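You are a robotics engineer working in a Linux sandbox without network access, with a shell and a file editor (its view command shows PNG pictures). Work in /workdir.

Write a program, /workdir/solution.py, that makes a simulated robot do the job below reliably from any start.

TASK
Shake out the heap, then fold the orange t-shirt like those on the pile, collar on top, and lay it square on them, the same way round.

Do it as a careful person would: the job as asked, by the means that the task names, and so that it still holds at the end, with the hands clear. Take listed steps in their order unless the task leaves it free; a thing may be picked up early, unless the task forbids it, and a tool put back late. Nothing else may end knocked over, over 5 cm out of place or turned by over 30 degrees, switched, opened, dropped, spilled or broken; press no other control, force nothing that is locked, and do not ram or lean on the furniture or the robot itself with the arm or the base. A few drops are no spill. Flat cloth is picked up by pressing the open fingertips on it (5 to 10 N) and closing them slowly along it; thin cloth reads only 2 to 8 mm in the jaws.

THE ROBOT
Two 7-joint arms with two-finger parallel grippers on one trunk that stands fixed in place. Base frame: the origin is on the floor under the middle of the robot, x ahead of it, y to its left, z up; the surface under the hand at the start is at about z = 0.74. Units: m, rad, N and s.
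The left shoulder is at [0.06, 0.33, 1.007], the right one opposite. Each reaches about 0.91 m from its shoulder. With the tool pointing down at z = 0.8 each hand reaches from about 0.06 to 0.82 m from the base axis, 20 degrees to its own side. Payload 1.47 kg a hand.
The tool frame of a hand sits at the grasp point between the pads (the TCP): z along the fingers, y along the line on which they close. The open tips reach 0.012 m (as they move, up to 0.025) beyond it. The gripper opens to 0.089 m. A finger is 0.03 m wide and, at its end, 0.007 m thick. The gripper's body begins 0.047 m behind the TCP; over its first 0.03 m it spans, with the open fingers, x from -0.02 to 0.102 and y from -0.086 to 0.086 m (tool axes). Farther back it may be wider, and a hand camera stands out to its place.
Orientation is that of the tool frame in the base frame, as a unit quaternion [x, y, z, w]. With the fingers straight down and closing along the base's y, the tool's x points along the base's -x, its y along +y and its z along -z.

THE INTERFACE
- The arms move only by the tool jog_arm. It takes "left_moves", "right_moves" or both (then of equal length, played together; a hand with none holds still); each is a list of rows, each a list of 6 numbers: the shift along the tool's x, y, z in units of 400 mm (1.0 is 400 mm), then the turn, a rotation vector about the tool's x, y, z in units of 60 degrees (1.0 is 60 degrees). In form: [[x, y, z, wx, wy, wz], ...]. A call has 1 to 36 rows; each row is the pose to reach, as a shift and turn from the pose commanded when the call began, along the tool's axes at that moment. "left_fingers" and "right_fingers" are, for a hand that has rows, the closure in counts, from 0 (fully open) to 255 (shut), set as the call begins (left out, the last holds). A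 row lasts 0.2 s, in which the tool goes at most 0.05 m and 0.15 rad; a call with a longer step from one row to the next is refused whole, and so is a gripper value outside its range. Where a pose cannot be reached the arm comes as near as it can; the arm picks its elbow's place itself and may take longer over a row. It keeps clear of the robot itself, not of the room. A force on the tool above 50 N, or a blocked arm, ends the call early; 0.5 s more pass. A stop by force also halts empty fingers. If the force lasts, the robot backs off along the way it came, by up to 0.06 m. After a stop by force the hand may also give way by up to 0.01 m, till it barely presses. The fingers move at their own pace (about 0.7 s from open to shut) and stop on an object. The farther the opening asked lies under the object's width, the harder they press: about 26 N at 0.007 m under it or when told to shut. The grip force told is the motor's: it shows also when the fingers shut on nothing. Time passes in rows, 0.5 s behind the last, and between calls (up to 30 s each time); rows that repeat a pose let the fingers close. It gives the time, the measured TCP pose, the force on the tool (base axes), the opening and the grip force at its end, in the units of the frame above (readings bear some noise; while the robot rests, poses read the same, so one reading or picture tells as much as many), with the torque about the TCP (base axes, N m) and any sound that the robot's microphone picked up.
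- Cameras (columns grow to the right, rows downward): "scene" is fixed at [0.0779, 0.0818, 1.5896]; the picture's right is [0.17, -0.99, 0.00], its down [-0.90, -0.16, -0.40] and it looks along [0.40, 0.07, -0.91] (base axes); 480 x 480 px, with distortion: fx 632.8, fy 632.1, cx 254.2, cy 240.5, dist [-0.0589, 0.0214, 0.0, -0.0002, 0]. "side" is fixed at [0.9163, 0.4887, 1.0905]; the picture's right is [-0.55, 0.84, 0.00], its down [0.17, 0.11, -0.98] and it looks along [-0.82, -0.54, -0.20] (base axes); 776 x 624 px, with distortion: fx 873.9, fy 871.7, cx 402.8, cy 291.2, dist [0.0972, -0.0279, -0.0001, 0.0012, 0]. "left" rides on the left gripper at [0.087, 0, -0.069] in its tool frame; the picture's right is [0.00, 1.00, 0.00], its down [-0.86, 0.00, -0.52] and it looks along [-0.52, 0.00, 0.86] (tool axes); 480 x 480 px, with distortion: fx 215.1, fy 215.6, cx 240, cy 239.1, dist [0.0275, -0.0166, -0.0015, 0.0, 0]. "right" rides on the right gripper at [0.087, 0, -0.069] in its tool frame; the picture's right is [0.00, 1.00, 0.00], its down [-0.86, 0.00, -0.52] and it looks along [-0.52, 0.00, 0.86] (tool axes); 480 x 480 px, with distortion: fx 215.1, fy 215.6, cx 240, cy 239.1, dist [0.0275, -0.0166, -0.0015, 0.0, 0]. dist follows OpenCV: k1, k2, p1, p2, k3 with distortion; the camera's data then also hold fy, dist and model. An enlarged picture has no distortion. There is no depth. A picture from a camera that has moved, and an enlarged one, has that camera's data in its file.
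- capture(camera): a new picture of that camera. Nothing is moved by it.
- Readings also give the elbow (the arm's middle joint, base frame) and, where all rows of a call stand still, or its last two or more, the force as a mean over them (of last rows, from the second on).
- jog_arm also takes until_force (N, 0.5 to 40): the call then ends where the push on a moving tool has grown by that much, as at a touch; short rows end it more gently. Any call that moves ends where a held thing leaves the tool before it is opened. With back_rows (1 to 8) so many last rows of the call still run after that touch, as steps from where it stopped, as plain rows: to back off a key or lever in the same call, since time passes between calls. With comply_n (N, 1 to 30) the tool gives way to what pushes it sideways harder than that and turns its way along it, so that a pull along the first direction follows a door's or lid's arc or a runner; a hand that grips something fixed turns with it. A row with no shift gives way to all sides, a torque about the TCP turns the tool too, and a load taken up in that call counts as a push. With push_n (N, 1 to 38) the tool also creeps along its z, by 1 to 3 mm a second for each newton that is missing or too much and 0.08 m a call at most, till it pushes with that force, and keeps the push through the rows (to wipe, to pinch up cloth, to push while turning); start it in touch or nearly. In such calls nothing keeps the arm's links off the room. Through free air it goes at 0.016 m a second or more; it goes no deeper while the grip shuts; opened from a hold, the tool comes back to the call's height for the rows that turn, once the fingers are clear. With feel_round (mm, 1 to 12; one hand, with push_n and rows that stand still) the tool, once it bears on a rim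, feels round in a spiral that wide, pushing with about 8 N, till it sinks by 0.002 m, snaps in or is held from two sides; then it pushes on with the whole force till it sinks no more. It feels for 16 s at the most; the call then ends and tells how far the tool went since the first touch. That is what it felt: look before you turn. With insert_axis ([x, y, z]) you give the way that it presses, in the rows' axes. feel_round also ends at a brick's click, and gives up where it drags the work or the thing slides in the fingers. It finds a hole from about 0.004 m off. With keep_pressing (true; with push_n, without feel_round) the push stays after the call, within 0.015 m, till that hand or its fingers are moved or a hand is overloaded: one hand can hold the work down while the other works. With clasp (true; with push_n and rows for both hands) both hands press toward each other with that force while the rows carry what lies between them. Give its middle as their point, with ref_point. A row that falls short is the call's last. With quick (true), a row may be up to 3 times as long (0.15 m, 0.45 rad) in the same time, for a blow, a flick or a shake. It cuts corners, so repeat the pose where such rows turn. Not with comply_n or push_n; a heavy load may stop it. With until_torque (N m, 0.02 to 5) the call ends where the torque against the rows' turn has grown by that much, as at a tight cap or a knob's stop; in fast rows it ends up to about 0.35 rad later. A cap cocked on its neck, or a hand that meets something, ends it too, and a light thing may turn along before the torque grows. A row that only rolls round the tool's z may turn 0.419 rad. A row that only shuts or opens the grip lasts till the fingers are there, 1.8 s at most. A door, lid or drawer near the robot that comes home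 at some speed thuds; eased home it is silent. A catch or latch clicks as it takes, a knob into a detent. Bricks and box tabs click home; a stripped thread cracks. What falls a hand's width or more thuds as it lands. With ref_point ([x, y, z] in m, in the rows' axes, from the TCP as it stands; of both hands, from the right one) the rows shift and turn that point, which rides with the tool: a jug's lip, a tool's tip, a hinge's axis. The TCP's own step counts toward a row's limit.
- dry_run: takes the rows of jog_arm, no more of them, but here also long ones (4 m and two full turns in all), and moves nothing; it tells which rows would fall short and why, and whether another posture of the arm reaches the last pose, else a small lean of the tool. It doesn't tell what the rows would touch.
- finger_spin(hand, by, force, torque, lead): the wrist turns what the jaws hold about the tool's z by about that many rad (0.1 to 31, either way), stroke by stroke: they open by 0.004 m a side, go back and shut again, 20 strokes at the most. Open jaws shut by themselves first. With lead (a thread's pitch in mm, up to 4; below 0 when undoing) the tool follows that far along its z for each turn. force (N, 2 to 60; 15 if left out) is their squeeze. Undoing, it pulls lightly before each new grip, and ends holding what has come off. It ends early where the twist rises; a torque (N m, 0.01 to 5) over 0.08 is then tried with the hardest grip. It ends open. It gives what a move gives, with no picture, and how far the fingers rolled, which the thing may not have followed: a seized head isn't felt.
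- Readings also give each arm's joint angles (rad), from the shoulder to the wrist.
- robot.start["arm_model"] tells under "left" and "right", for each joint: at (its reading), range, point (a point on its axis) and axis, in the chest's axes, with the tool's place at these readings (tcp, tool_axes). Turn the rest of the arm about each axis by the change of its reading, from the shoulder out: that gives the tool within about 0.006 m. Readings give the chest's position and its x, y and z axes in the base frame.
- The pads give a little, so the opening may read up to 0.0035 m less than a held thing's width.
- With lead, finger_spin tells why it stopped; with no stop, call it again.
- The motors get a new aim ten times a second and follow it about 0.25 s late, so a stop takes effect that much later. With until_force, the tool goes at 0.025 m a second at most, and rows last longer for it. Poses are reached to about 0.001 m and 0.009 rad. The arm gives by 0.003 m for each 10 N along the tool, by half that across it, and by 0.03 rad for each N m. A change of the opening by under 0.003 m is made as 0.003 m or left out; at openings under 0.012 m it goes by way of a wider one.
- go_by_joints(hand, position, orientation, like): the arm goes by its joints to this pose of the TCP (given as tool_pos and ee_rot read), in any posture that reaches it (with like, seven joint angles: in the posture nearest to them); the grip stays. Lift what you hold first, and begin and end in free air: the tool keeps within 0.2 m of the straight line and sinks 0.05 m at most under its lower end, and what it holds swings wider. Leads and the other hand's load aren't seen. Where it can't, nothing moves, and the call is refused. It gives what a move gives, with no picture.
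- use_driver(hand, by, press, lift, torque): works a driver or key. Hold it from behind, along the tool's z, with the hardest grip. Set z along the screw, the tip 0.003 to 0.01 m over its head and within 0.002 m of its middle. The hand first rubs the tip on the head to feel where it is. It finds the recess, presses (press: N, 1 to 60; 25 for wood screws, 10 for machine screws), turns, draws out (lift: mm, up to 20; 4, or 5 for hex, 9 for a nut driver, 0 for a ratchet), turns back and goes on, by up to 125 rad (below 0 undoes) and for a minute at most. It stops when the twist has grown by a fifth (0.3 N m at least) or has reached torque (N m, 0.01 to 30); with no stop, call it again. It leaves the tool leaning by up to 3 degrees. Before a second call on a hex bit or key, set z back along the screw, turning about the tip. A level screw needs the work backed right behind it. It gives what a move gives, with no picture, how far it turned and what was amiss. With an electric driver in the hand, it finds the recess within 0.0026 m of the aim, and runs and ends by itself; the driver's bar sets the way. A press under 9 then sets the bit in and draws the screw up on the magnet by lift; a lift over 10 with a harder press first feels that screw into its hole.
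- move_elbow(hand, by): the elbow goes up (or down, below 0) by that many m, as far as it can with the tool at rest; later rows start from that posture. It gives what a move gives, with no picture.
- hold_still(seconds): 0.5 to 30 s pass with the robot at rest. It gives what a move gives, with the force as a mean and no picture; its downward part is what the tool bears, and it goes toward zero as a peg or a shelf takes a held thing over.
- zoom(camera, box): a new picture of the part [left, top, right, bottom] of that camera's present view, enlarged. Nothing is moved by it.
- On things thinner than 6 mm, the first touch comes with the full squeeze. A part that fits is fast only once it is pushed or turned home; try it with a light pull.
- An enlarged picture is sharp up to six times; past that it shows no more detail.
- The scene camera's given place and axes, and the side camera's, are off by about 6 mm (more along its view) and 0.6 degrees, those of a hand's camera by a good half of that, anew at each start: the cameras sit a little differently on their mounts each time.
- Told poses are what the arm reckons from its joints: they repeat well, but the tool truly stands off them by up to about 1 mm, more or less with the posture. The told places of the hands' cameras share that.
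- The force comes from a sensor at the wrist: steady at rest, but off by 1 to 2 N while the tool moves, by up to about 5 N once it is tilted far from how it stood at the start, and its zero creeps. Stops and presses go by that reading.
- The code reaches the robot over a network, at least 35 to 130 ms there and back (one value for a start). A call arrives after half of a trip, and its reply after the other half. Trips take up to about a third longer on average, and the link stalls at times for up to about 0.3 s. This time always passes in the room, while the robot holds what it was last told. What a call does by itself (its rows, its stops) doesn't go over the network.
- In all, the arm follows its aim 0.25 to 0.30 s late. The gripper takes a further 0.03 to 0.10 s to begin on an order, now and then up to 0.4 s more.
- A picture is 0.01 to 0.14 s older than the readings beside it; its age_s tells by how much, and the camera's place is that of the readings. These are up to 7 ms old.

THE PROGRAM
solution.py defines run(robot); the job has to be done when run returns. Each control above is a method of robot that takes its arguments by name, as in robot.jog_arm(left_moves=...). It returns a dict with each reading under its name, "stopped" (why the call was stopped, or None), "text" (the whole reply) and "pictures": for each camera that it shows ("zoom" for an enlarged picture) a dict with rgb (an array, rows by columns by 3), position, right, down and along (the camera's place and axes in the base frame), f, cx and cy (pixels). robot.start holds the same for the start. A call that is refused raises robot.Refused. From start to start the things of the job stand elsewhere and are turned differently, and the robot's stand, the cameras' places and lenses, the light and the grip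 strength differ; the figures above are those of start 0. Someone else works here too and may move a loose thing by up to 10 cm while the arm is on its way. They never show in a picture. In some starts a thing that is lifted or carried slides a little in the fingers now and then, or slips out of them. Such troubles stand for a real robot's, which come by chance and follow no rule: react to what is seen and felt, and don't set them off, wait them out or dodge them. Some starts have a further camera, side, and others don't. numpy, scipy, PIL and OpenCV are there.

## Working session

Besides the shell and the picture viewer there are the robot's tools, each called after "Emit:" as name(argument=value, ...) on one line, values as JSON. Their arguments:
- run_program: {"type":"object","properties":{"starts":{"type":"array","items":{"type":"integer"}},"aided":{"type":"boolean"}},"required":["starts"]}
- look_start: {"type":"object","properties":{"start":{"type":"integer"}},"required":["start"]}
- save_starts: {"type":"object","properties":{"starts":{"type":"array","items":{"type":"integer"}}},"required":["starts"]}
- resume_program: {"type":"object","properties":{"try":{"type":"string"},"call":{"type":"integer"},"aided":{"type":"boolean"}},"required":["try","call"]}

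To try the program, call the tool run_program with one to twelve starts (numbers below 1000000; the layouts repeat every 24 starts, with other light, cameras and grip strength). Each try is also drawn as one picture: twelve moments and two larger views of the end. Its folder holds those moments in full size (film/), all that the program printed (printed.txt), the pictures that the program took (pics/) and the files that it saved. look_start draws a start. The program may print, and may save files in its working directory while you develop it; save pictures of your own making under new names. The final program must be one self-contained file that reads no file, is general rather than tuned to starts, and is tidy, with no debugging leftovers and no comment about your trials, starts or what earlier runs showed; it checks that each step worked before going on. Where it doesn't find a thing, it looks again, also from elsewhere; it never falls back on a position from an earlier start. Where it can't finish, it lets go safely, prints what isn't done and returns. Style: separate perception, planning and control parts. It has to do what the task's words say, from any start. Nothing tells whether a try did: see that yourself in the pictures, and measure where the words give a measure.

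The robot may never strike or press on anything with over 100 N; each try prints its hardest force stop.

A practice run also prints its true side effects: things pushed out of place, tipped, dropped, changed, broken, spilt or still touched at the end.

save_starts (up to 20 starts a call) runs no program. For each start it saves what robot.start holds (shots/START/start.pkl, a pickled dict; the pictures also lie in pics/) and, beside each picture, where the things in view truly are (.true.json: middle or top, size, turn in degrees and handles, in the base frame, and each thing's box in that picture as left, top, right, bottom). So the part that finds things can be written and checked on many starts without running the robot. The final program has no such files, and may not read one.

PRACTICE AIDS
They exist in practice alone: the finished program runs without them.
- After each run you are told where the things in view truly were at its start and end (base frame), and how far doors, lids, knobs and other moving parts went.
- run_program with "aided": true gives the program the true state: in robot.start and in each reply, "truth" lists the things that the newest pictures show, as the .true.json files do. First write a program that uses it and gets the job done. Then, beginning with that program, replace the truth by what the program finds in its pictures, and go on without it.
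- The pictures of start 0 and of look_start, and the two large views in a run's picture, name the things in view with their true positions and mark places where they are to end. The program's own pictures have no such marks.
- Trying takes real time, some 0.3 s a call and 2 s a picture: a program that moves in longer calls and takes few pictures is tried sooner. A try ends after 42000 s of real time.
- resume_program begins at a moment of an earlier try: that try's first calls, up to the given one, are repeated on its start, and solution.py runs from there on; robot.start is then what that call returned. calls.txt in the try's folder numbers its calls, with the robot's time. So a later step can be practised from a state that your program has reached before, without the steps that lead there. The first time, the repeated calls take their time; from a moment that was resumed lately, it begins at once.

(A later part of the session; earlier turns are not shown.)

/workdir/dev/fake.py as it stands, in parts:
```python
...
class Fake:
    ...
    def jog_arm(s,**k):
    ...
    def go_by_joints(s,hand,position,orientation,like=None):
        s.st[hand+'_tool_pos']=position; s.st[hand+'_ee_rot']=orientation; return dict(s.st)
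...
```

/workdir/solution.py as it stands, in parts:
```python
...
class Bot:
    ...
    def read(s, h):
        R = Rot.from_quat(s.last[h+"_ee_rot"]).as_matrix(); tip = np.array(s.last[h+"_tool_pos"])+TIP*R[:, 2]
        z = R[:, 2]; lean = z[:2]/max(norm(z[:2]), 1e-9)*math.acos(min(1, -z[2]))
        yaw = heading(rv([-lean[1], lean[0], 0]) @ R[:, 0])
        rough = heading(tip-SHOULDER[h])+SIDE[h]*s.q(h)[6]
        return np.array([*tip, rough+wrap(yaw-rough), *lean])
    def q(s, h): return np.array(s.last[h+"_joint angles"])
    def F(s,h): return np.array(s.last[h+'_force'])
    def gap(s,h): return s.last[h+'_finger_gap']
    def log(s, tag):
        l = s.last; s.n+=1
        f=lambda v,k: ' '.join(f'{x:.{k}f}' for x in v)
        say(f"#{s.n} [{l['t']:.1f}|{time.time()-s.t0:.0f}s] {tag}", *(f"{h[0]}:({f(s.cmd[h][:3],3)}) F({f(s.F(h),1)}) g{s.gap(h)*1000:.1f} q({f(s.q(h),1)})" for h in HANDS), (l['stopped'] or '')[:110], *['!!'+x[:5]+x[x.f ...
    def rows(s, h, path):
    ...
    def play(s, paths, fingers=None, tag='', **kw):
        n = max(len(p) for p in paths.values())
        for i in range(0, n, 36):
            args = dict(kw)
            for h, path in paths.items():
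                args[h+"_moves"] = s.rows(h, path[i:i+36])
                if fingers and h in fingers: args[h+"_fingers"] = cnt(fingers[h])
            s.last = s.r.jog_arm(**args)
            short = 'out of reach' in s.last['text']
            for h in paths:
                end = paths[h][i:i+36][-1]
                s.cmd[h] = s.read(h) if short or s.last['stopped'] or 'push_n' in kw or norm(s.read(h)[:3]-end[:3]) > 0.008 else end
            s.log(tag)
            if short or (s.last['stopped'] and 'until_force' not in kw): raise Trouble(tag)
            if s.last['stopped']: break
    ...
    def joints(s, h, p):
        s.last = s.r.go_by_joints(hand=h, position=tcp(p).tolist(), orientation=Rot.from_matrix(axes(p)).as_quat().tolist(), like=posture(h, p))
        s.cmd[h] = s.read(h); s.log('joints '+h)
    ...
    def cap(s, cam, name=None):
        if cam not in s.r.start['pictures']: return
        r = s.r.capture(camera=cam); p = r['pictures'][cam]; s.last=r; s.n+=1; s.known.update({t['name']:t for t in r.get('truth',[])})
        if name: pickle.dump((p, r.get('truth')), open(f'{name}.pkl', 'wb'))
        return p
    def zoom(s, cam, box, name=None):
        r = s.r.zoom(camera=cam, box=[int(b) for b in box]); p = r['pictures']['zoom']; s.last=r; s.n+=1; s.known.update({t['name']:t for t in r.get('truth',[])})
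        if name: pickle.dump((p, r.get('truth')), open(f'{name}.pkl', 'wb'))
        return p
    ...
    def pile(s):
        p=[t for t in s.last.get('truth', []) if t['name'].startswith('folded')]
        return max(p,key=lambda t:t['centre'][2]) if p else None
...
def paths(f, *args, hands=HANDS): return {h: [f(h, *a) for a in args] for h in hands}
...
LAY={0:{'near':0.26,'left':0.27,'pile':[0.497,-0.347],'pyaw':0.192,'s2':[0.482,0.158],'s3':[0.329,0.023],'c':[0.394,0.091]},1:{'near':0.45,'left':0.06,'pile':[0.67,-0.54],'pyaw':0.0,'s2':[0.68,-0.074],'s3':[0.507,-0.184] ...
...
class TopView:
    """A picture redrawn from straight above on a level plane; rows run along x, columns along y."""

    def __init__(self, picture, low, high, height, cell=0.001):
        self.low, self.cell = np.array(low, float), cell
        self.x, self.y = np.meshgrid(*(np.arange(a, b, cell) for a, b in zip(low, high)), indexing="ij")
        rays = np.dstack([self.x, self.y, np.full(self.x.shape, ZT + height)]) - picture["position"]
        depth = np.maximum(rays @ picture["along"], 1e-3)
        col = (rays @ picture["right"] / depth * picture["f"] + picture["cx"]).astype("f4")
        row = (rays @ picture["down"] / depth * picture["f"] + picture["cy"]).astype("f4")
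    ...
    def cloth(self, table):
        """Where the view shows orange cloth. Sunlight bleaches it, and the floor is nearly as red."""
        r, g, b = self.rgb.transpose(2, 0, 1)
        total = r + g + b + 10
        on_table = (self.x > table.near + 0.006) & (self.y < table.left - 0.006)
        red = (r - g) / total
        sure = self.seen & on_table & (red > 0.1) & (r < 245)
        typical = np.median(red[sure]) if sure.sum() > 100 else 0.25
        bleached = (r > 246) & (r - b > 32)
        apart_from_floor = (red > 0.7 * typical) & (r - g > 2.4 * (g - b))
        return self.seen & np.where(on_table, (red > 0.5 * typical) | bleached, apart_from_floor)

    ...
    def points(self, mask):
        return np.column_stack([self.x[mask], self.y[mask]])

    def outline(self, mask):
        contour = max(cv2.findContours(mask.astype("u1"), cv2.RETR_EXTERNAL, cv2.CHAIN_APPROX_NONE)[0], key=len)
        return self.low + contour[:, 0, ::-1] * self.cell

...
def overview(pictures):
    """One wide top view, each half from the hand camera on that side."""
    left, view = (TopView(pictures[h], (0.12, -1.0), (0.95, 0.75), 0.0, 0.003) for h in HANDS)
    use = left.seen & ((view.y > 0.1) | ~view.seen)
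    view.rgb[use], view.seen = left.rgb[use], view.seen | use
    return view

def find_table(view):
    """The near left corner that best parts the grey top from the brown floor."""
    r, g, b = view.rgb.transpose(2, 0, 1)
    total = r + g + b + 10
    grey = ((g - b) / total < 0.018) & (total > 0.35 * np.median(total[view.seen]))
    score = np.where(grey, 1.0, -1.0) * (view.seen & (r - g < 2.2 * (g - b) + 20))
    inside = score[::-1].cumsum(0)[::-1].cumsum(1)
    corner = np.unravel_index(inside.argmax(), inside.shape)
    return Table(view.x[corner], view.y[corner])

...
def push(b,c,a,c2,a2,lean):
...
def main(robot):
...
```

View /workdir/view/m.png

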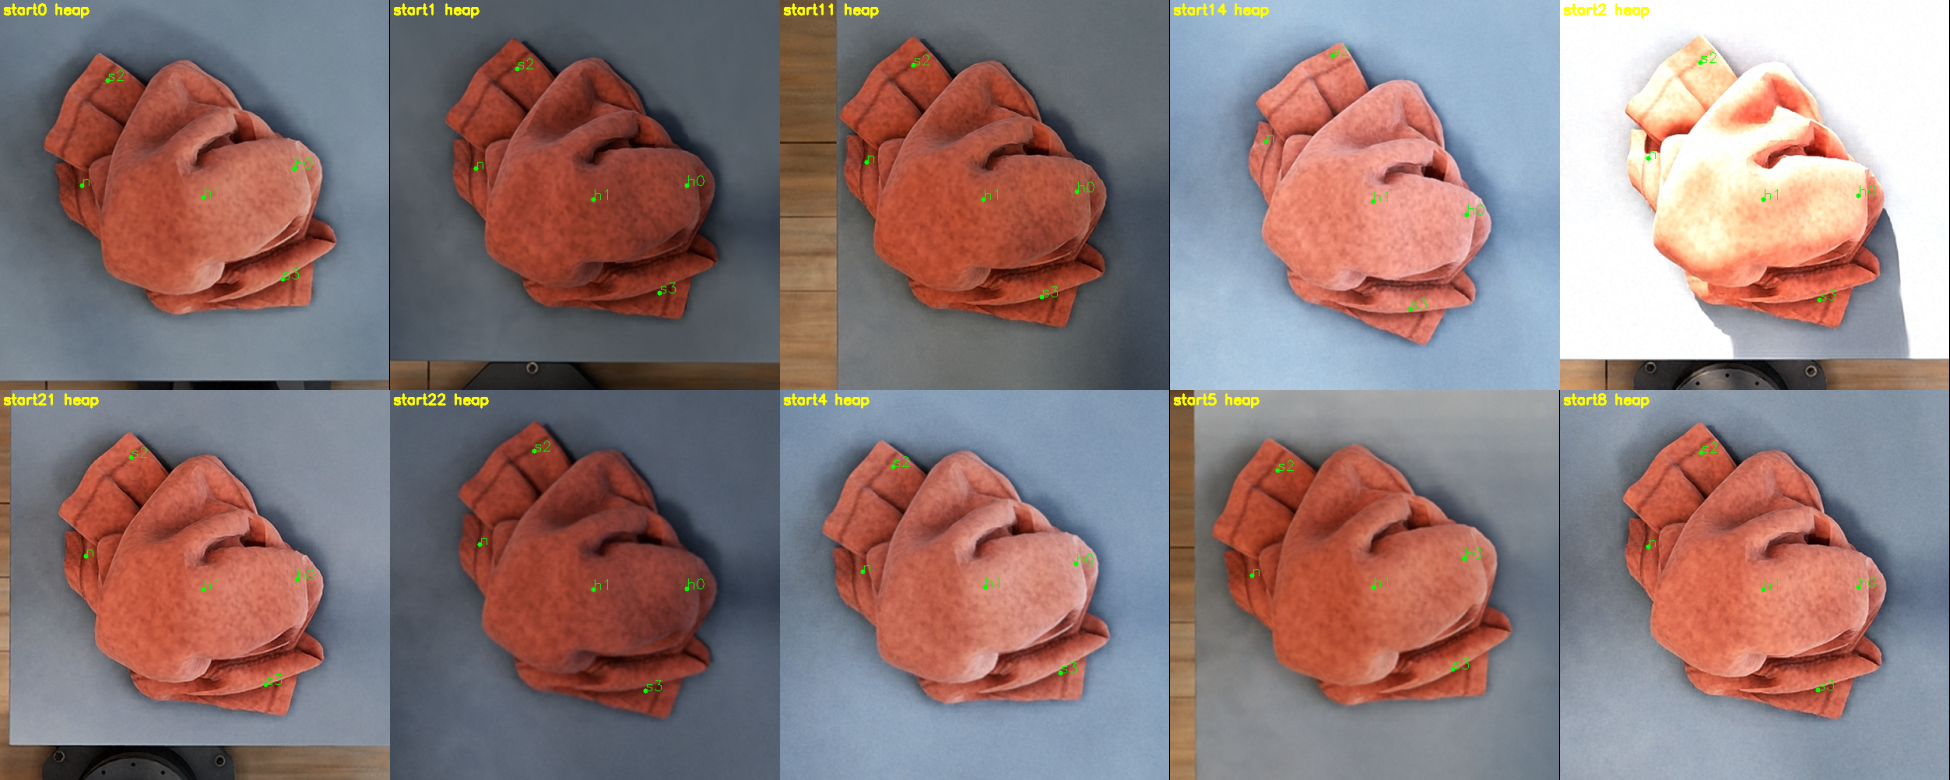

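```bash
cd /workdir
cat > dev/main.py <<'E'
"""Shake out a crumpled t-shirt, fold it like those on the pile and lay it on them.

The shirt is shaken out by its cuffs and then by its hem, and laid flat, face up, collar far.
Each side is folded under. The strip is picked up across its middle and laid down doubled on
the pile. That takes both hands, so the pile's board is slid within their reach and back again.

A pose is [x, y, z, yaw, lean x, lean y]: the fingertips, the heading of the hand's camera side,
and the angle by which the fingers swing from straight down towards x and y.
"""
import math
from typing import NamedTuple

import cv2
import numpy as np
from scipy import ndimage
from scipy.spatial.transform import Rotation

HANDS = ("left", "right")
SIDE = {"left": 1, "right": -1}
OTHER = {"left": "right", "right": "left"}
SHOULDER = {hand: np.array([0.06, 0.33 * SIDE[hand], 1.007]) for hand in HANDS}
X, Y = np.eye(2)
TABLE_Z = 0.74
TIP = 0.024             # the shut fingertips beyond the TCP
OPEN = 0.089
BOARD_RIM = 0.018       # the board round the shirts of the pile


class Trouble(Exception):
    """A step did not work."""


class Slipped(Trouble):
    """A hand does not hold the cloth that it should."""


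# ---------------------------------------------------------------- geometry

def unit(angle):
    return np.array([math.cos(angle), math.sin(angle)])


def perp(vector):
    return np.array([-vector[1], vector[0]])


def heading(vector):
    return math.atan2(vector[1], vector[0])


def wrap(angle):
    return (angle + math.pi) % (2 * math.pi) - math.pi


def norm(vector):
    return float(np.linalg.norm(vector))


def turn(vector):
    return Rotation.from_rotvec(vector).as_matrix()


class Table(NamedTuple):
    """The x of the near edge and the y of the left edge."""
    near: float
    left: float


class Box(NamedTuple):
    """A level rectangle: its middle, the heading of its length, and its size."""
    centre: np.ndarray
    angle: float
    length: float = 0.0
    width: float = 0.0

    def at(self, along, across):
        return self.centre + along * unit(self.angle) + across * perp(unit(self.angle))

    def local(self, points):
        return (points - self.centre) @ np.column_stack([unit(self.angle), perp(unit(self.angle))])

    def corners(self, rim=0.0):
        return np.array([self.at(a * (self.length / 2 + rim), b * (self.width / 2 + rim))
                         for a in (1, -1) for b in (1, -1)])


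def box_round(points, angle):
    frame = Box(np.zeros(2), angle)
    local = frame.local(points)
    low, high = local.min(0), local.max(0)
    return Box(frame.at(*(low + high) / 2), angle, *(high - low))


# ---------------------------------------------------------------- perception

class TopView:
    """A picture redrawn from straight above on a level plane; rows run along x, columns along y."""

    def __init__(self, picture, low, high, height, cell=0.001):
        self.low, self.cell = np.array(low, float), cell
        self.x, self.y = np.meshgrid(*(np.arange(a, b, cell) for a, b in zip(low, high)), indexing="ij")
        rays = np.dstack([self.x, self.y, np.full(self.x.shape, TABLE_Z + height)]) - picture["position"]
        depth = np.maximum(rays @ picture["along"], 1e-3)
        col = (rays @ picture["right"] / depth * picture["f"] + picture["cx"]).astype("f4")
        row = (rays @ picture["down"] / depth * picture["f"] + picture["cy"]).astype("f4")
        rows, cols = picture["rgb"].shape[:2]
        self.seen = (col > 0) & (col < cols - 1) & (row > 0) & (row < rows - 1)
        smooth = cv2.GaussianBlur(picture["rgb"].astype("f4"), (0, 0), 0.8)
        self.rgb = cv2.remap(smooth, col, row, cv2.INTER_LINEAR)

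    def cloth(self, table):
        """Where the view shows orange cloth. Sunlight bleaches it, and the floor is nearly as red."""
        r, g, b = self.rgb.transpose(2, 0, 1)
        red = (r - g) / (r + g + b + 10)
        on_table = (self.x > table.near + 0.012) & (self.y < table.left - 0.018)
        sure = self.seen & on_table & (red > 0.1) & (r < 245)
        typical = np.median(red[sure]) if sure.sum() > 100 else 0.25
        bleached = (r > 246) & (r - b > 32)
        unlike_floor = (red > 0.6 * typical) & (r - g > 2.4 * (g - b))
        return self.seen & np.where(on_table, (red > 0.5 * typical) | bleached, unlike_floor)

    def blobs(self, table, least=0.008):
        """The filled patches of cloth of at least that area, largest first."""
        mask = ndimage.binary_closing(ndimage.binary_opening(self.cloth(table), iterations=2), iterations=2)
        labels, count = ndimage.label(ndimage.binary_fill_holes(mask))
        sizes = np.bincount(labels.ravel(), minlength=count + 1)[1:] * self.cell ** 2
        return [Blob(self, labels == k + 1) for k in np.argsort(-sizes) if sizes[k] >= least]


class Blob:
    """One patch of cloth: its points, its area and its outline, anticlockwise."""

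    def __init__(self, view, mask):
        self.points = np.column_stack([view.x[mask], view.y[mask]])
        self.centre = self.points.mean(0)
        self.area = len(self.points) * view.cell ** 2
        contours = cv2.findContours(mask.astype("u1"), cv2.RETR_EXTERNAL, cv2.CHAIN_APPROX_NONE)[0]
        self.outline = view.low + max(contours, key=len)[:, 0, ::-1] * view.cell

    def farthest(self, direction):
        return self.outline[(self.outline @ direction).argmax()]


def overview(pictures):
    """One wide top view, each half from the hand camera on that side."""
    left, view = (TopView(pictures[hand], (0.12, -1.0), (0.95, 0.75), 0.0, 0.003) for hand in HANDS)
    use = left.seen & ((view.y > 0.1) | ~view.seen)
    view.rgb[use] = left.rgb[use]
    view.seen |= use
    return view


def find_table(view):
    """The near left corner that best parts the grey top from the brown floor."""
    r, g, b = view.rgb.transpose(2, 0, 1)
    total = r + g + b + 10
    grey = ((g - b) / total < 0.018) & (total > 0.35 * np.median(total[view.seen]))
    not_cloth = r - g < 2.2 * (g - b) + 20
    score = np.where(grey, 1.0, -1.0) * (view.seen & not_cloth)
    inside = score[::-1].cumsum(0)[::-1].cumsum(1)
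    corner = np.unravel_index(inside.argmax(), inside.shape)
    return Table(view.x[corner], view.y[corner])


def side_line(blob, box, side, start=-0.3, end=0.3):
    """Slope and offset, in the box's frame, of one long side between two parts of its length."""
    along, across = box.local(blob.outline).T
    on_side = (along > start * box.length) & (along < end * box.length) & (across * side > 0)
    if on_side.sum() < 10:
        raise Trouble("the cloth has no straight side")
    return np.polyfit(along[on_side], across[on_side], 1)


def squared_box(blob, angle):
    """The box round the blob, turned from about that angle to lie along its long sides."""
    for _ in range(2):
        box = box_round(blob.outline, angle)
        angle += np.mean([side_line(blob, box, side)[0] for side in (1, -1)])
    return box_round(blob.outline, wrap(angle))


def folded_box(blob):
    """The box of a folded shirt, headed to its collar: the sloping shoulders leave that end emptier."""
    boxes = [box_round(blob.outline, angle) for angle in np.arange(0, math.pi, 0.02)]
    tightest = min((box for box in boxes if box.length >= box.width), key=lambda box: box.length * box.width)
    box = squared_box(blob, tightest.angle)
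    along = box.local(blob.points)[:, 0] / box.length
    return box._replace(angle=wrap(box.angle + math.pi)) if (along > 0.43).sum() > (along < -0.43).sum() else box


def squareness(blob):
    size = cv2.minAreaRect(blob.outline.astype("f4"))[1]
    return blob.area / (size[0] * size[1])


def loose_ends(blob):
    """The two corners of a heap that lie farthest apart, each with the heading of one of its edges."""
    hull = cv2.convexHull(blob.outline.astype("f4"))[:, 0].astype(float)
    apart = np.linalg.norm(hull[:, None] - hull, axis=2)
    ends = []
    for corner in hull[list(np.unravel_index(apart.argmax(), apart.shape))]:
        start = np.linalg.norm(blob.outline - corner, axis=1).argmin()
        edge = np.roll(blob.outline, -start - 1, axis=0)[::-1][4:35]
        ends.append((corner, heading(edge[15:].mean(0) - edge[:15].mean(0))))
    return ends


def find_hem(blob, facing):
    """The hem on that side of the cloth, as a flat box headed into the shirt; None if it isn't laid bare."""
    for _ in range(2):
        first, second = (blob.farthest(facing + side * perp(facing)) for side in (1, -1))
        facing = perp(second - first) / max(norm(second - first), 1e-6)
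    hem = Box((first + second) / 2, heading(-facing), 0.0, norm(second - first))
    along, across = hem.local(blob.outline).T
    edge = (abs(across) < hem.width / 2 - 0.03) & (along < 0.08)
    sides = (along > 0.04) & (along < 0.10)
    straight = edge.any() and abs(along[edge]).max() < 0.025
    square = sides.any() and abs(abs(across[sides]) - hem.width / 2).max() < 0.03
    return hem if hem.width > 0.2 and straight and square else None


def collar_point(blob, angle):
    """The middle of the collar, which is the end of the cloth in that direction."""
    frame = Box(np.zeros(2), angle)
    along, across = frame.local(blob.points).T
    top = along > along.max() - 0.022
    return frame.at(along.max(), (across[top].min() + across[top].max()) / 2)


def flat_shirt(blob):
    """The body of a shirt that lies flat with its collar far; None if it lies otherwise."""
    hem = find_hem(blob, -X)
    if hem is None:
        return None
    collar = collar_point(blob, hem.angle)
    body = Box((hem.centre + collar) / 2, heading(collar - hem.centre), norm(collar - hem.centre), hem.width)
    across = body.local(blob.outline)[:, 1]
    sleeves_out = min(across.max(), -across.min()) > 0.56 * body.width
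    return body if sleeves_out and body.length > 1.25 * body.width else None


# ---------------------------------------------------------------- planning: the arms

def pose(xy, height, yaw, lean=(0, 0)):
    return np.array([xy[0], xy[1], TABLE_Z + height, yaw, lean[0], lean[1]], float)


def shifted(p, by=(0, 0), up=0.0):
    return p + [by[0], by[1], up, 0, 0, 0]


def tool_axes(p):
    return turn([p[5], -p[4], 0]) @ turn([0, 0, p[3]]) @ np.diag([1.0, -1.0, -1.0])


def tcp(p):
    return p[:3] - TIP * tool_axes(p)[:, 2]


def wrist(hand, p):
    """The wrist's centre, from the shoulder."""
    fingers = tool_axes(p)[:, 2]
    flange = p[:3] - (0.247 + TIP) * fingers - SHOULDER[hand]
    outward = flange - (flange @ fingers) * fingers
    return flange - 0.076 * outward / max(norm(outward), 1e-6)


def in_reach(hand, p):
    return norm(wrist(hand, p)) <= 0.632


def span(hand, xy):
    return norm(xy - SHOULDER[hand][:2])


def reaching(hand, p, level=False):
    """The pose with the least added lean that the arm reaches; level keeps both fingertips equally high."""
    limit = 0.622 if level else 0.63
    if norm(wrist(hand, p)) <= limit:
        return p
    out = p[:2] - SHOULDER[hand][:2]
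    way = unit(p[3]) * np.sign(unit(p[3]) @ out) if level else out / norm(out)
    leans = np.arange(0, 0.91 if p[2] < TABLE_Z + 0.12 else 1.31, 0.1)
    spans = np.minimum.accumulate([norm(wrist(hand, p + [0, 0, 0, 0, *way * k])) for k in leans])
    lean = np.interp(-limit, -spans, leans) if spans[-1] < limit else leans[spans.argmin()]
    return p + [0, 0, 0, 0, *way * lean]


def upright_posture(hand, p):
    """Joint angles near those that reach the pose with the elbow straight above the arm."""
    upper, fore = 0.2977, 0.3512
    w = wrist(hand, p)
    far = min(norm(w), upper + fore - 1e-4)
    bend = math.pi - math.acos((upper ** 2 + fore ** 2 - far ** 2) / (2 * upper * fore))
    rise = math.asin(w[2] / norm(w)) + math.acos((upper ** 2 + far ** 2 - fore ** 2) / (2 * upper * far))
    return [-SIDE[hand] * heading(w), 1.394 - rise, 0, bend + 0.4, 0, 1.2, SIDE[hand] * (p[3] - heading(w))]


def touch_pose(xy, yaw, hand):
    return reaching(hand, pose(xy, 0, yaw), level=True)


def view_pose(xy, height):
    """Puts the hand's camera about that high above the place."""
    return pose(xy - X * (0.03 + 0.145 * height), height - 0.09, 0, 0.28 * X)


def parked(hand, xy):
    """Out of the other hand's way while that is over the place."""
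    return pose([max(0.42, xy[0] - 0.15), xy[1] + SIDE[hand] * 0.42], 0.3, 0, 0.1 * X)


def both(make, *waypoints):
    return {hand: [make(hand, *point) for point in waypoints] for hand in HANDS}


# ---------------------------------------------------------------- planning: the shirt

class Site(NamedTuple):
    """Where on the free part of the table the shirt is worked."""
    sideways: np.ndarray    # the hem's middle after the first shake
    flat: np.ndarray        # the hem's middle after the second
    strip: float            # the y of the middle line once the sides are folded


def plan_site(table, pile):
    board = pile.corners(BOARD_RIM)[:, 1].max()
    sideways = [max(table.near + 0.215, 0.54), min(max(-0.02, board + 0.33), table.left - 0.055)]
    flat = [max(table.near + 0.035, 0.30), min(max(0.0, board + 0.25), table.left - 0.185)]
    return Site(np.array(sideways), np.array(flat), min(table.left - 0.11, max(board + 0.14, 0.0)))


def end_grips(ends):
    """Pinches along the edges at a heap's two ends. The right hand's camera faces the robot."""
    ends = sorted(ends, key=lambda end: -end[0] @ (X + Y))
    grips = {}
    for hand, (corner, edge), facing in zip(HANDS, ends, (-0.5, 2.6)):
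        place = corner + 0.022 * unit(edge) - END_INSET[hand] * perp(unit(edge))
        yaw = facing + wrap(2 * (edge + math.pi / 2 - facing)) / 2
        grips[hand] = touch_pose(place, yaw, hand)
    return grips


END_INSET = {"left": 0.012, "right": 0.005}


def hung_by_ends(hand, middle, height, turned, half):
    """The hands side by side at turned 0; at 1 the right is far, and the left near and rolled aside."""
    place = middle + SIDE[hand] * half * unit(math.pi / 2 * (1 + turned))
    lean = 0.3 * X * (1 - turned) - (hand == "left") * 0.55 * Y * turned
    return pose(place, height, 0.2 if hand == "left" else 2.5 - 0.4 * turned, lean)


def sideways_lay(site, middle, half):
    """Turns the hanging shirt by a quarter and lays it to the right, which leaves its hem bare on the left."""
    start = site.sideways + 0.03 * Y
    turning = [(middle + (start - middle) * k, 0.40 - 0.05 * k, k, half) for k in np.linspace(0.2, 1, 5)]
    return both(hung_by_ends, *turning, (start, 0.33, 1, half), (start - 0.23 * Y, 0.10, 1, half),
                (start - 0.26 * Y, 0.05, 1, half))


def hem_grips(hem):
    """Pinches at the hem's corners. A hand that reaches far turns so that it can lean."""
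    grips = {}
    for hand in HANDS:
        place = hem.at(0.026, SIDE[hand] * (hem.width / 2 - 0.022))
        yaw = hem.angle + math.pi / 2
        if span(hand, place) > 0.72:
            yaw += np.clip(heading(place - SHOULDER[hand][:2]) - yaw, -0.5, 0.5)
        grips[hand] = touch_pose(place, yaw, hand)
    return grips


def hung_by_hem(hem, grips):
    """Makes the poses of the hands on the hem as it turns from how it lay (0) to square (1)."""
    def make(hand, middle, height, turned, half):
        angle = hem.angle * (1 - turned)
        aside = (hand == "right") * 0.5 * Y * abs(math.sin(angle))
        lean = 0.5 * X * turned * (height > 0.2) + aside
        return pose(middle + SIDE[hand] * half * perp(unit(angle)), height, grips[hand][3] + angle - hem.angle, lean)
    return make


def flat_lay(site, make, half):
    """Lays the shirt towards the robot. It pleats unless the hands travel its whole length."""
    end, y = site.flat
    aside = max(abs(y + SIDE[hand] * half - SHOULDER[hand][1]) for hand in HANDS)
    start = min(end + 0.46, SHOULDER["left"][0] + math.sqrt(0.85 ** 2 - aside ** 2))
    path = ((start, 0.47), (start, 0.43), (end + 0.6 * (start - end), 0.27), (end + 0.04, 0.05), (end, 0.012))
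    return both(make, *((np.array([x, y]), height, 1, half) for x, height in path))


def line_grips(near, far):
    """Pinches at the two ends of a fold line, and the hand that takes the near one."""
    def shared(first):
        return {first: touch_pose(near, heading(far - near), first),
                OTHER[first]: touch_pose(far, heading(far - near), OTHER[first])}
    first = "left" if far[1] > 0 else "right"
    grips = shared(first)
    if norm(grips[OTHER[first]][4:]) > 0.5 or not all(in_reach(hand, grips[hand]) for hand in HANDS):
        first = OTHER[first]
    return shared(first), first


def tuck_path(grips, first, out, end):
    """Lifts the fold line in over the shirt till the flap hangs free, and lays it back on the flap."""
    along = unit(grips[first][3])

    def make(hand, inward, height):
        place = grips[hand][:2] - out * inward + along * (-0.002 if hand == first else 0.002)
        return pose(place, height, grips[hand][3], grips[hand][4:] - (hand == first) * SIDE[hand] * 0.5 * perp(along))
    return both(make, (0.02, 0.06), (0.08, 0.13), (0.15, 0.16), (0.115, 0.13), (0.05, 0.065),
                (max(end, 0) + 0.008, 0.024), (end, 0.02))


HALF_SPAN = 0.073       # half the way between the hands on the shirt's middle; any closer and they meet


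def across(box, hand, along, height, lean=0.0, spread=0.0):
    """One of two hands side by side across the box, their cameras outward."""
    outward = SIDE[hand] * perp(unit(box.angle))
    place = box.at(along, SIDE[hand] * (HALF_SPAN + spread))
    return pose(place, height, box.angle + SIDE[hand] * math.pi / 2, lean * unit(box.angle) - 0.12 * outward)


def pile_lay(pile, top):
    """Draws the doubled shirt onto the pile from the collar's end."""
    def make(hand, along, height, lean):
        return across(pile, hand, along, top + height, lean, 0.002)
    end = pile.length / 2
    return both(make, (end + 0.012, 0.25, 0.3), (end + 0.012, 0.215, 0.3), (0.05, 0.15, 0.2),
                (0.04 - end, 0.04, 0.22), (SPINE - end, 0.022, 0.22))


SPINE = 0.008


# ---------------------------------------------------------------- planning: the pile

def stretch_for(pile):
    """How far the left arm has to reach to lay a shirt on the pile."""
    return span("left", pile.at(pile.length / 2 + 0.012, HALF_SPAN))


def pile_stand(pile, strip):
    """The nearest place for the pile, clear of the strip, at which both hands reach it."""
    goal = pile._replace(angle=max(pile.angle, min(pile.angle + 0.3, 0.0)))
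    room = strip.corners()[:, 1].min() - 0.02 - goal.corners(BOARD_RIM)[:, 1].max()
    for part in np.linspace(0.1, 1, 19):
        goal = goal._replace(centre=pile.centre + Y * room * part)
        if stretch_for(goal) < 0.77:
            return goal
    while stretch_for(goal) > 0.785 and pile.centre[0] - goal.centre[0] < 0.33 * room:
        goal = goal._replace(centre=goal.centre - 0.005 * X)
    return goal


def push_path(pile, goal):
    """Makes the poses of two open fingers that push the board's side, on the line of the push."""
    swing = goal.angle - pile.angle
    forward, sideways = Box(pile.centre, pile.angle + swing / 2).local(goal.centre)
    side = math.copysign(1, sideways)
    half = pile.width / 2 + BOARD_RIM
    offset = np.clip((0.15 ** 2 * swing - side * half * forward) / (side * max(abs(sideways), 0.01)), -0.06, 0.06)

    def make(part, clear=0.0, height=0.0):
        box = Box(pile.centre + (goal.centre - pile.centre) * part, pile.angle + swing * part)
        lean = -0.3 * perp(unit(box.angle)) * (side < 0)
        place = box.at(offset, -side * (half + 0.015 + clear))
        return pose(place, height - 0.008, box.angle - side * math.pi / 2, lean)
    while not in_reach("right", make(0, 0.02)) and offset > -0.06:
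        offset -= 0.005
    return make


# ---------------------------------------------------------------- control

class Arms:
    """Moves the hands by fingertip poses, and pinches."""

    def __init__(self, robot):
        self.robot, self.reply = robot, robot.start
        self.at = {hand: self.measured(hand) for hand in HANDS}

    def force(self, hand):
        return np.array(self.reply[hand + "_force"])

    def gap(self, hand):
        return self.reply[hand + "_finger_gap"]

    def joints(self, hand):
        return self.reply[hand + "_joint angles"]

    def measured(self, hand):
        """The hand's pose, its yaw counted in the turn that the wrist stands in."""
        axes = Rotation.from_quat(self.reply[hand + "_ee_rot"]).as_matrix()
        fingers = axes[:, 2]
        tip = np.array(self.reply[hand + "_tool_pos"]) + TIP * fingers
        lean = fingers[:2] / max(norm(fingers[:2]), 1e-9) * math.acos(min(1.0, -fingers[2]))
        yaw = heading(turn([-lean[1], lean[0], 0]) @ axes[:, 0])
        rough = heading(tip - SHOULDER[hand]) + SIDE[hand] * self.joints(hand)[6]
        return np.array([*tip, rough + wrap(yaw - rough), *lean])

    def rows(self, hand, path):
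        origin, back = tcp(self.at[hand]), tool_axes(self.at[hand]).T
        shifts = [back @ (tcp(p) - origin) / 0.4 for p in path]
        turns = [Rotation.from_matrix(back @ tool_axes(p)).as_rotvec() / (math.pi / 3) for p in path]
        return np.hstack([shifts, turns]).tolist()

    def play(self, paths, opening=None, **options):
        """Runs paths of equal length, one pose a row."""
        for start in range(0, len(next(iter(paths.values()))), 36):
            part = {hand: path[start:start + 36] for hand, path in paths.items()}
            call = {hand + "_moves": self.rows(hand, path) for hand, path in part.items()}
            if opening is not None:
                call.update({hand + "_fingers": round(255 * (1 - opening / OPEN)) for hand in part})
            self.reply = self.robot.jog_arm(**call, **options)
            stopped, short = self.reply["stopped"], "out of reach" in self.reply["text"]
            for hand, path in part.items():
                arrived = not (stopped or short) and norm((self.measured(hand) - path[-1])[:3]) < 0.008
                self.at[hand] = path[-1] if arrived else self.measured(hand)
            if stopped and "left the tool" in stopped:
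                raise Slipped("the cloth slipped out of a hand")
            if short:
                raise Trouble("an arm could not reach")
            if stopped and "until_force" not in options:
                raise Trouble("an arm was stopped: " + stopped)
            if stopped:
                return

    def move(self, goals, opening=None, step=0.047, level=False, **options):
        """Takes the hands together through their poses, leaning them where the reach asks for it."""
        goals = {hand: np.atleast_2d(goal) for hand, goal in goals.items()}

        def rows_between(a, b):
            shift = max(norm(tcp(a[hand]) - tcp(b[hand])) for hand in goals)
            swing = max(norm((a[hand] - b[hand])[3:]) for hand in goals)
            return max(shift / step, swing / 0.14)

        rows = [{hand: self.at[hand] for hand in goals}]
        last = rows[0]
        for k in range(max(map(len, goals.values()))):
            goal = {hand: path[min(k, len(path) - 1)] for hand, path in goals.items()}
            count = max(1, math.ceil(rows_between(last, goal)))
            for part in np.arange(1, count + 1) / count:
                old = rows[-1]
                new = {hand: reaching(hand, last[hand] + (goal[hand] - last[hand]) * part, level) for hand in goals}
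                pieces = max(1, math.ceil(rows_between(old, new) / 1.04))
                rows += [{hand: old[hand] + (new[hand] - old[hand]) * (i + 1) / pieces for hand in goals}
                         for i in range(pieces)]
            last = goal
        self.play({hand: [row[hand] for row in rows[1:]] for hand in goals}, opening, **options)

    def grip(self, hands, opening, rows=1):
        self.play({hand: [self.at[hand]] * rows for hand in hands}, opening)

    def right_elbows(self, hands):
        """Brings an elbow that has drifted sideways back above its arm, where it can't meet the other."""
        for hand in hands:
            if abs(self.joints(hand)[2]) > 0.6:
                p = self.at[hand]
                try:
                    self.reply = self.robot.go_by_joints(
                        hand=hand, position=tcp(p).tolist(), like=upright_posture(hand, p),
                        orientation=Rotation.from_matrix(tool_axes(p)).as_quat().tolist())
                except self.robot.Refused:
                    continue
                self.at[hand] = self.measured(hand)

    def pinch(self, grips, opening, above=0.07, thickness=0.0):
        """Presses the open fingertips on the cloth and shuts them along it."""
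        def raised(p, height):
            return shifted(p, up=height + thickness + 0.013 * abs(tool_axes(p)[2, 0]) + (0.04 - opening) / 10)
        self.move({hand: reaching(hand, raised(p, above)) for hand, p in grips.items()}, opening)
        self.right_elbows(grips)
        free = {hand: self.force(hand)[2] for hand in grips}
        self.move({hand: [raised(p, 0.014), raised(p, 0.0)] for hand, p in grips.items()})
        for _ in range(4):
            press = {hand: self.force(hand)[2] - free[hand] for hand in grips}
            wrong = [hand for hand in grips if not 2.8 < press[hand] < 12]
            if not wrong:
                break
            self.move({hand: shifted(self.at[hand], up=(press[hand] - 6) * 0.0004) for hand in wrong})
        self.grip(grips, 0.0, rows=2)
        if min(self.gap(hand) for hand in grips) < 0.0015:
            raise Slipped("a pinch caught no cloth")

    def pinch_in_line(self, grips, first, opening):
        """Pinches two places one behind the other: the near hand goes first and rolls out of the way."""
        second = OTHER[first]
        self.move({first: shifted(grips[first], SIDE[first] * 0.12 * Y, 0.2),
                   second: shifted(grips[second], SIDE[second] * 0.3 * Y - 0.12 * X, 0.2)})
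        self.pinch({first: grips[first]}, opening)
        self.move({first: pose(grips[first], 0.012, grips[first][3], grips[first][4:] - SIDE[first] * 0.5 * Y)})
        self.pinch({second: grips[second]}, opening)

    def shake(self, tension, give):
        """Draws the cloth taut between the hands and shakes it. Returns half the way between them."""
        if (self.force("right") - self.force("left"))[1] / 2 < 0.6 * tension:
            self.move({hand: shifted(self.at[hand], SIDE[hand] * give * Y) for hand in HANDS}, until_force=tension)
        self.play({hand: [reaching(hand, shifted(self.at[hand], up=up)) for up in (0.06, -0.03, 0.06, -0.03, 0.0)]
                   for hand in HANDS}, quick=True)
        return (self.at["left"][1] - self.at["right"][1]) / 2

    def picture(self, hand, box=(90, 0, 390, 300)):
        return self.robot.zoom(camera=hand, box=list(box))["pictures"]["zoom"]

    def look(self, place, height):
        """A picture from the right hand above the place, with the left hand out of the way."""
        goals = {"left": parked("left", place), "right": view_pose(place, height)}
        self.move({hand: [shifted(self.at[hand], up=max(0.0, TABLE_Z + 0.13 - self.at[hand][2])), goal]
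                   for hand, goal in goals.items()})
        return self.picture("right")


# ---------------------------------------------------------------- the job

class Job:
    """The steps of the job, each checked in a picture."""

    def __init__(self, robot):
        self.arms = Arms(robot)
        self.table = self.pile = self.site = None
        self.top = 0.053

    def cloth_at(self, place, height=0.48, level=0.005):
        """The patch of cloth nearest to the place."""
        picture = self.arms.look(place, height)
        blobs = TopView(picture, place - 0.33, place + 0.33, level).blobs(self.table)
        if not blobs:
            raise Trouble("the shirt is not to be seen")
        return min(blobs, key=lambda blob: norm(blob.centre - place))

    def survey(self):
        """Finds the table and the pile, and returns where the shirt lies."""
        self.arms.move({hand: view_pose(np.array([0.53, y]), 0.54) for hand, y in zip(HANDS, (0.25, -0.33))}, OPEN)
        view = overview({hand: self.arms.picture(hand, (0, 0, 480, 480)) for hand in HANDS})
        self.table = find_table(view)
        blobs = sorted(view.blobs(self.table)[:2], key=squareness)
        if len(blobs) < 2:
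            raise Trouble("the heap and the pile are not both to be seen")
        self.see_pile(blobs[1].centre)
        self.site = plan_site(self.table, self.pile)
        return blobs[0].centre

    def see_pile(self, place):
        self.pile = folded_box(self.cloth_at(place, 0.40, self.top - 0.008))

    def shake_by_ends(self, heap):
        arms = self.arms
        grips = end_grips(loose_ends(heap))
        arms.move({hand: shifted(p, SIDE[hand] * 0.08 * Y, 0.23) for hand, p in grips.items()})
        arms.pinch(grips, 0.04, above=0.13)
        middle = np.array([self.site.sideways[0] - 0.04, self.site.flat[1]])
        arms.move({hand: [shifted(arms.at[hand], up=0.08), hung_by_ends(hand, middle, 0.40, 0, 0.2)] for hand in HANDS})
        arms.move(sideways_lay(self.site, middle, arms.shake(2.5, 0.05)))
        arms.grip(HANDS, 0.03)
        arms.move({"left": [shifted(arms.at["left"], 0.04 * Y, 0.05), shifted(arms.at["left"], 0.25 * Y, 0.17)],
                   "right": [shifted(arms.at["right"], up=0.05), shifted(arms.at["right"], -0.1 * (X + Y), 0.2)]})
        return self.cloth_at(self.site.sideways - 0.13 * Y)

    def shake_by_hem(self, hem):
        arms = self.arms
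        grips = hem_grips(hem)
        if hem.angle < -0.8:
            arms.pinch_in_line(grips, "right", 0.032)
        else:
            arms.move({hand: shifted(p, SIDE[hand] * 0.05 * Y, 0.2) for hand, p in grips.items()})
            arms.pinch(grips, 0.032)
        make, half = hung_by_hem(hem, grips), hem.width / 2 - 0.024
        start, middle = hem.at(0.12, 0), np.array([0.5, self.site.flat[1]])
        arms.move(both(make, *((start + (middle - start) * k, 0.18 + 0.3 * k, k, half) for k in np.linspace(0, 1, 5))))
        arms.move(flat_lay(self.site, make, arms.shake(1.5, 0.03)))
        arms.grip(HANDS, 0.042)
        return self.cloth_at(self.site.flat + 0.2 * X)

    def fold_under(self, body, side, line, end):
        """Folds one side under along a line of the body; the fold ends that far inside of where it was."""
        arms = self.arms
        out = side * perp(unit(body.angle))
        grips, first = line_grips(body.at(0.032 - body.length / 2, line), body.at(body.length / 2 - 0.068, line))
        arms.pinch_in_line(grips, first, 0.04)
        arms.move(tuck_path(grips, first, out, end))
        for hand in (OTHER[first], first):
            lean = 0.45 if hand == first or side == SIDE[hand] else 0.0
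            p = pose(grips[hand][:2] - out * (end - 0.002), 0.008 + 0.012 * lean, body.angle, grips[hand][4:] - out * lean)
            arms.move({hand: p})
            arms.grip([hand], 0.02)
            away = [] if hand == first else [shifted(grips[hand], SIDE[hand] * 0.3 * Y - 0.12 * X, 0.2)]
            arms.move({hand: [shifted(p, 0.035 * out, 0.008), shifted(p, 0.035 * out, 0.07), *away]})
        return self.cloth_at(body.centre - out * min(end, 0.0))

    def fold_sides(self, body):
        """Returns the strip that is left."""
        width = self.pile.width - NARROWER
        blob = self.fold_under(body, 1, width / 2, min(0.0, body.centre[1] - self.site.strip))
        box = box_round(blob.outline, body.angle)
        box = box_round(blob.outline, body.angle + side_line(blob, box, 1, -0.4, 0.35)[0])
        blob = self.fold_under(box, -1, side_line(blob, box, 1, -0.4, 0.35)[1] - width, SECOND_END)
        return squared_box(blob, box.angle)

    def push_pile(self, goal):
        make = push_path(self.pile, goal)
        self.arms.move({"right": [make(0, 0.02, 0.2), make(0, 0.02)]}, OPEN, level=True)
        self.arms.move({"right": [make(part) for part in np.linspace(0, 1, 5)]}, step=0.025, level=True)
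        self.arms.move({"right": [make(1, 0.02), make(1, 0.02, 0.14)]}, level=True)
        self.see_pile(goal.centre)

    def lay_on_pile(self, strip):
        arms = self.arms
        spine = -TOP_EXTRA
        grips = {hand: reaching(hand, across(strip, hand, spine, 0.0), level=True) for hand in HANDS}
        arms.move({hand: shifted(p, SIDE[hand] * 0.08 * Y, 0.2) for hand, p in grips.items()})
        arms.pinch(grips, HALF_OPEN, thickness=0.002)
        path = pile_lay(self.pile, self.top)
        arms.move({hand: [shifted(arms.at[hand], up=0.3), path[hand][0]] for hand in HANDS})
        arms.move(path)
        arms.grip(HANDS, 0.025)
        back = -0.035 * unit(self.pile.angle)
        arms.move({hand: [shifted(arms.at[hand], back, 0.015), shifted(arms.at[hand], back + SIDE[hand] * 0.03 * Y, 0.1)]
                   for hand in HANDS})
        self.top += 0.02
        arms.look(self.pile.centre, 0.40)

    def do(self):
        heap = self.cloth_at(self.survey(), 0.33, 0.003)
        hem = find_hem(self.shake_by_ends(heap), Y)
        if hem is None:
            raise Trouble("the hem did not come free")
        blob = self.shake_by_hem(hem)
        body = flat_shirt(blob)
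        if body is None and find_hem(blob, -X):
            body = flat_shirt(self.shake_by_hem(find_hem(blob, -X)))
        if body is None:
            raise Trouble("the shirt does not lie flat")
        strip = self.fold_sides(body)
        self.see_pile(self.pile.centre)
        home = self.pile
        if stretch_for(self.pile) > 0.79:
            self.push_pile(pile_stand(self.pile, strip))
        self.lay_on_pile(strip)
        if norm(self.pile.centre - home.centre) > 0.02:
            self.push_pile(home)


NARROWER, SECOND_END, TOP_EXTRA, HALF_OPEN = 0.008, 0.012, 0.006, 0.04


def run(robot):
    try:
        Job(robot).do()
    except (Trouble, robot.Refused) as why:
        print("Not done:", why)
E
cat > dev/t2.py <<'E'
import glob,sys,pickle
sys.path.insert(0,'/workdir/dev')
from main import *; from lay import LAY
for f in sorted(glob.glob('/workdir/runs/015_start*/heap.pkl')):
    n=int(f.split('start')[1].split('/')[0]); L=LAY[n]; p,t=pickle.load(open(f,'rb')); c=np.array(L['c']); T=Table(L['near'],L['left'])
    b=TopView(p,c-.33,c+.33,.003).blobs(T)[0]; g=end_grips(loose_ends(b))
    s2,s3=np.array(L['s2']),np.array(L['s3']); a=heading(s2-s3); u=unit(a); v=perp(u); F=Box(np.zeros(2),a)
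    print(n,'L',np.round(F.local(g['left'][:2]-s2-v*.005),3),round(math.degrees(g['left'][3]-a)+74),'R',np.round(F.local(g['right'][:2]-s3+u*.01-v*.011),3),round(math.degrees(g['right'][3]-a)-142),np.round([g[h][4] for h in HANDS],2))
for n in (13,16,14,6):
    L=LAY[n]; T=Table(L['near'],L['left'])
    for s in (1,2):
        p,t=pickle.load(open(f'/workdir/runs/010_start{n}/s{s}.pkl','rb')); t=t[0]; c=np.array(t['centre'][:2]); b=TopView(p,c-.33,c+.33,.005).blobs(T)[0]
        h=find_hem(b,X); oc=np.array(t['own_corners'])[:2,:2]
        print(n,s,h and (np.round(h.centre-oc.mean(0),3),round(h.angle,2),round(h.width,3)),round(norm(oc[0]-oc[1]),3),np.round(collar_point(b,h.angle)-t['neck'][:2],3) if s==2 and h else '',round(b.area,3))
E
python3 dev/t2.py | sed 's/np.float64//g'
```

```text
0 L [-0.003 -0.008] 0 R [0.001 0.003] 0 [0. 0.]
1 L [-0.002 -0.006] 0 R [0.004 0.   ] -1 [0.12 0.  ]
11 L [-0.004 -0.006] -1 R [-0.  0.] -1 [0. 0.]
14 L [-0.016 -0.005] -1 R [-0.001  0.002] 0 [0. 0.]
2 L [-0.054 -0.049] 17 R [0.003 0.001] -1 [0. 0.]
21 L [-0.006 -0.006] 0 R [0.001 0.003] -1 [0. 0.]
22 L [-0.004 -0.009] 0 R [ 0.003 -0.002] -1 [0.26 0.  ]
4 L [-0.002 -0.003] 1 R [0.004 0.006] -1 [0. 0.]
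5 L [-0.001 -0.009] 0 R [-0.002 -0.   ] 0 [0. 0.]
8 L [-0.003 -0.007] 1 R [ 0.001 -0.001] -1 [0. 0.]
13 1 (array([-0.001, -0.001]), -3.01, 0.311) 0.305  0.101
13 2 (array([ 0.001, -0.009]), 3.11, 0.294) 0.281 [-0.014 -0.004] 0.137
16 1 (array([-0.   ,  0.005]), -3.05, 0.305) 0.309  0.096
16 2 (array([-0.002,  0.005]), -3.11, 0.298) 0.308 [-0.01  -0.004] 0.135
14 1 (array([-0.001,  0.001]), 3.12, 0.308) 0.303  0.095
14 2 (array([ 0.005, -0.003]), -3.1, 0.286) 0.294 [-0.014 -0.011] 0.137
6 1 (array([ 0.006, -0.001]), -3.01, 0.309) 0.304  0.096
6 2 (array([ 0.006, -0.009]), 3.12, 0.308) 0.296 [-0.003  0.003] 0.134
```

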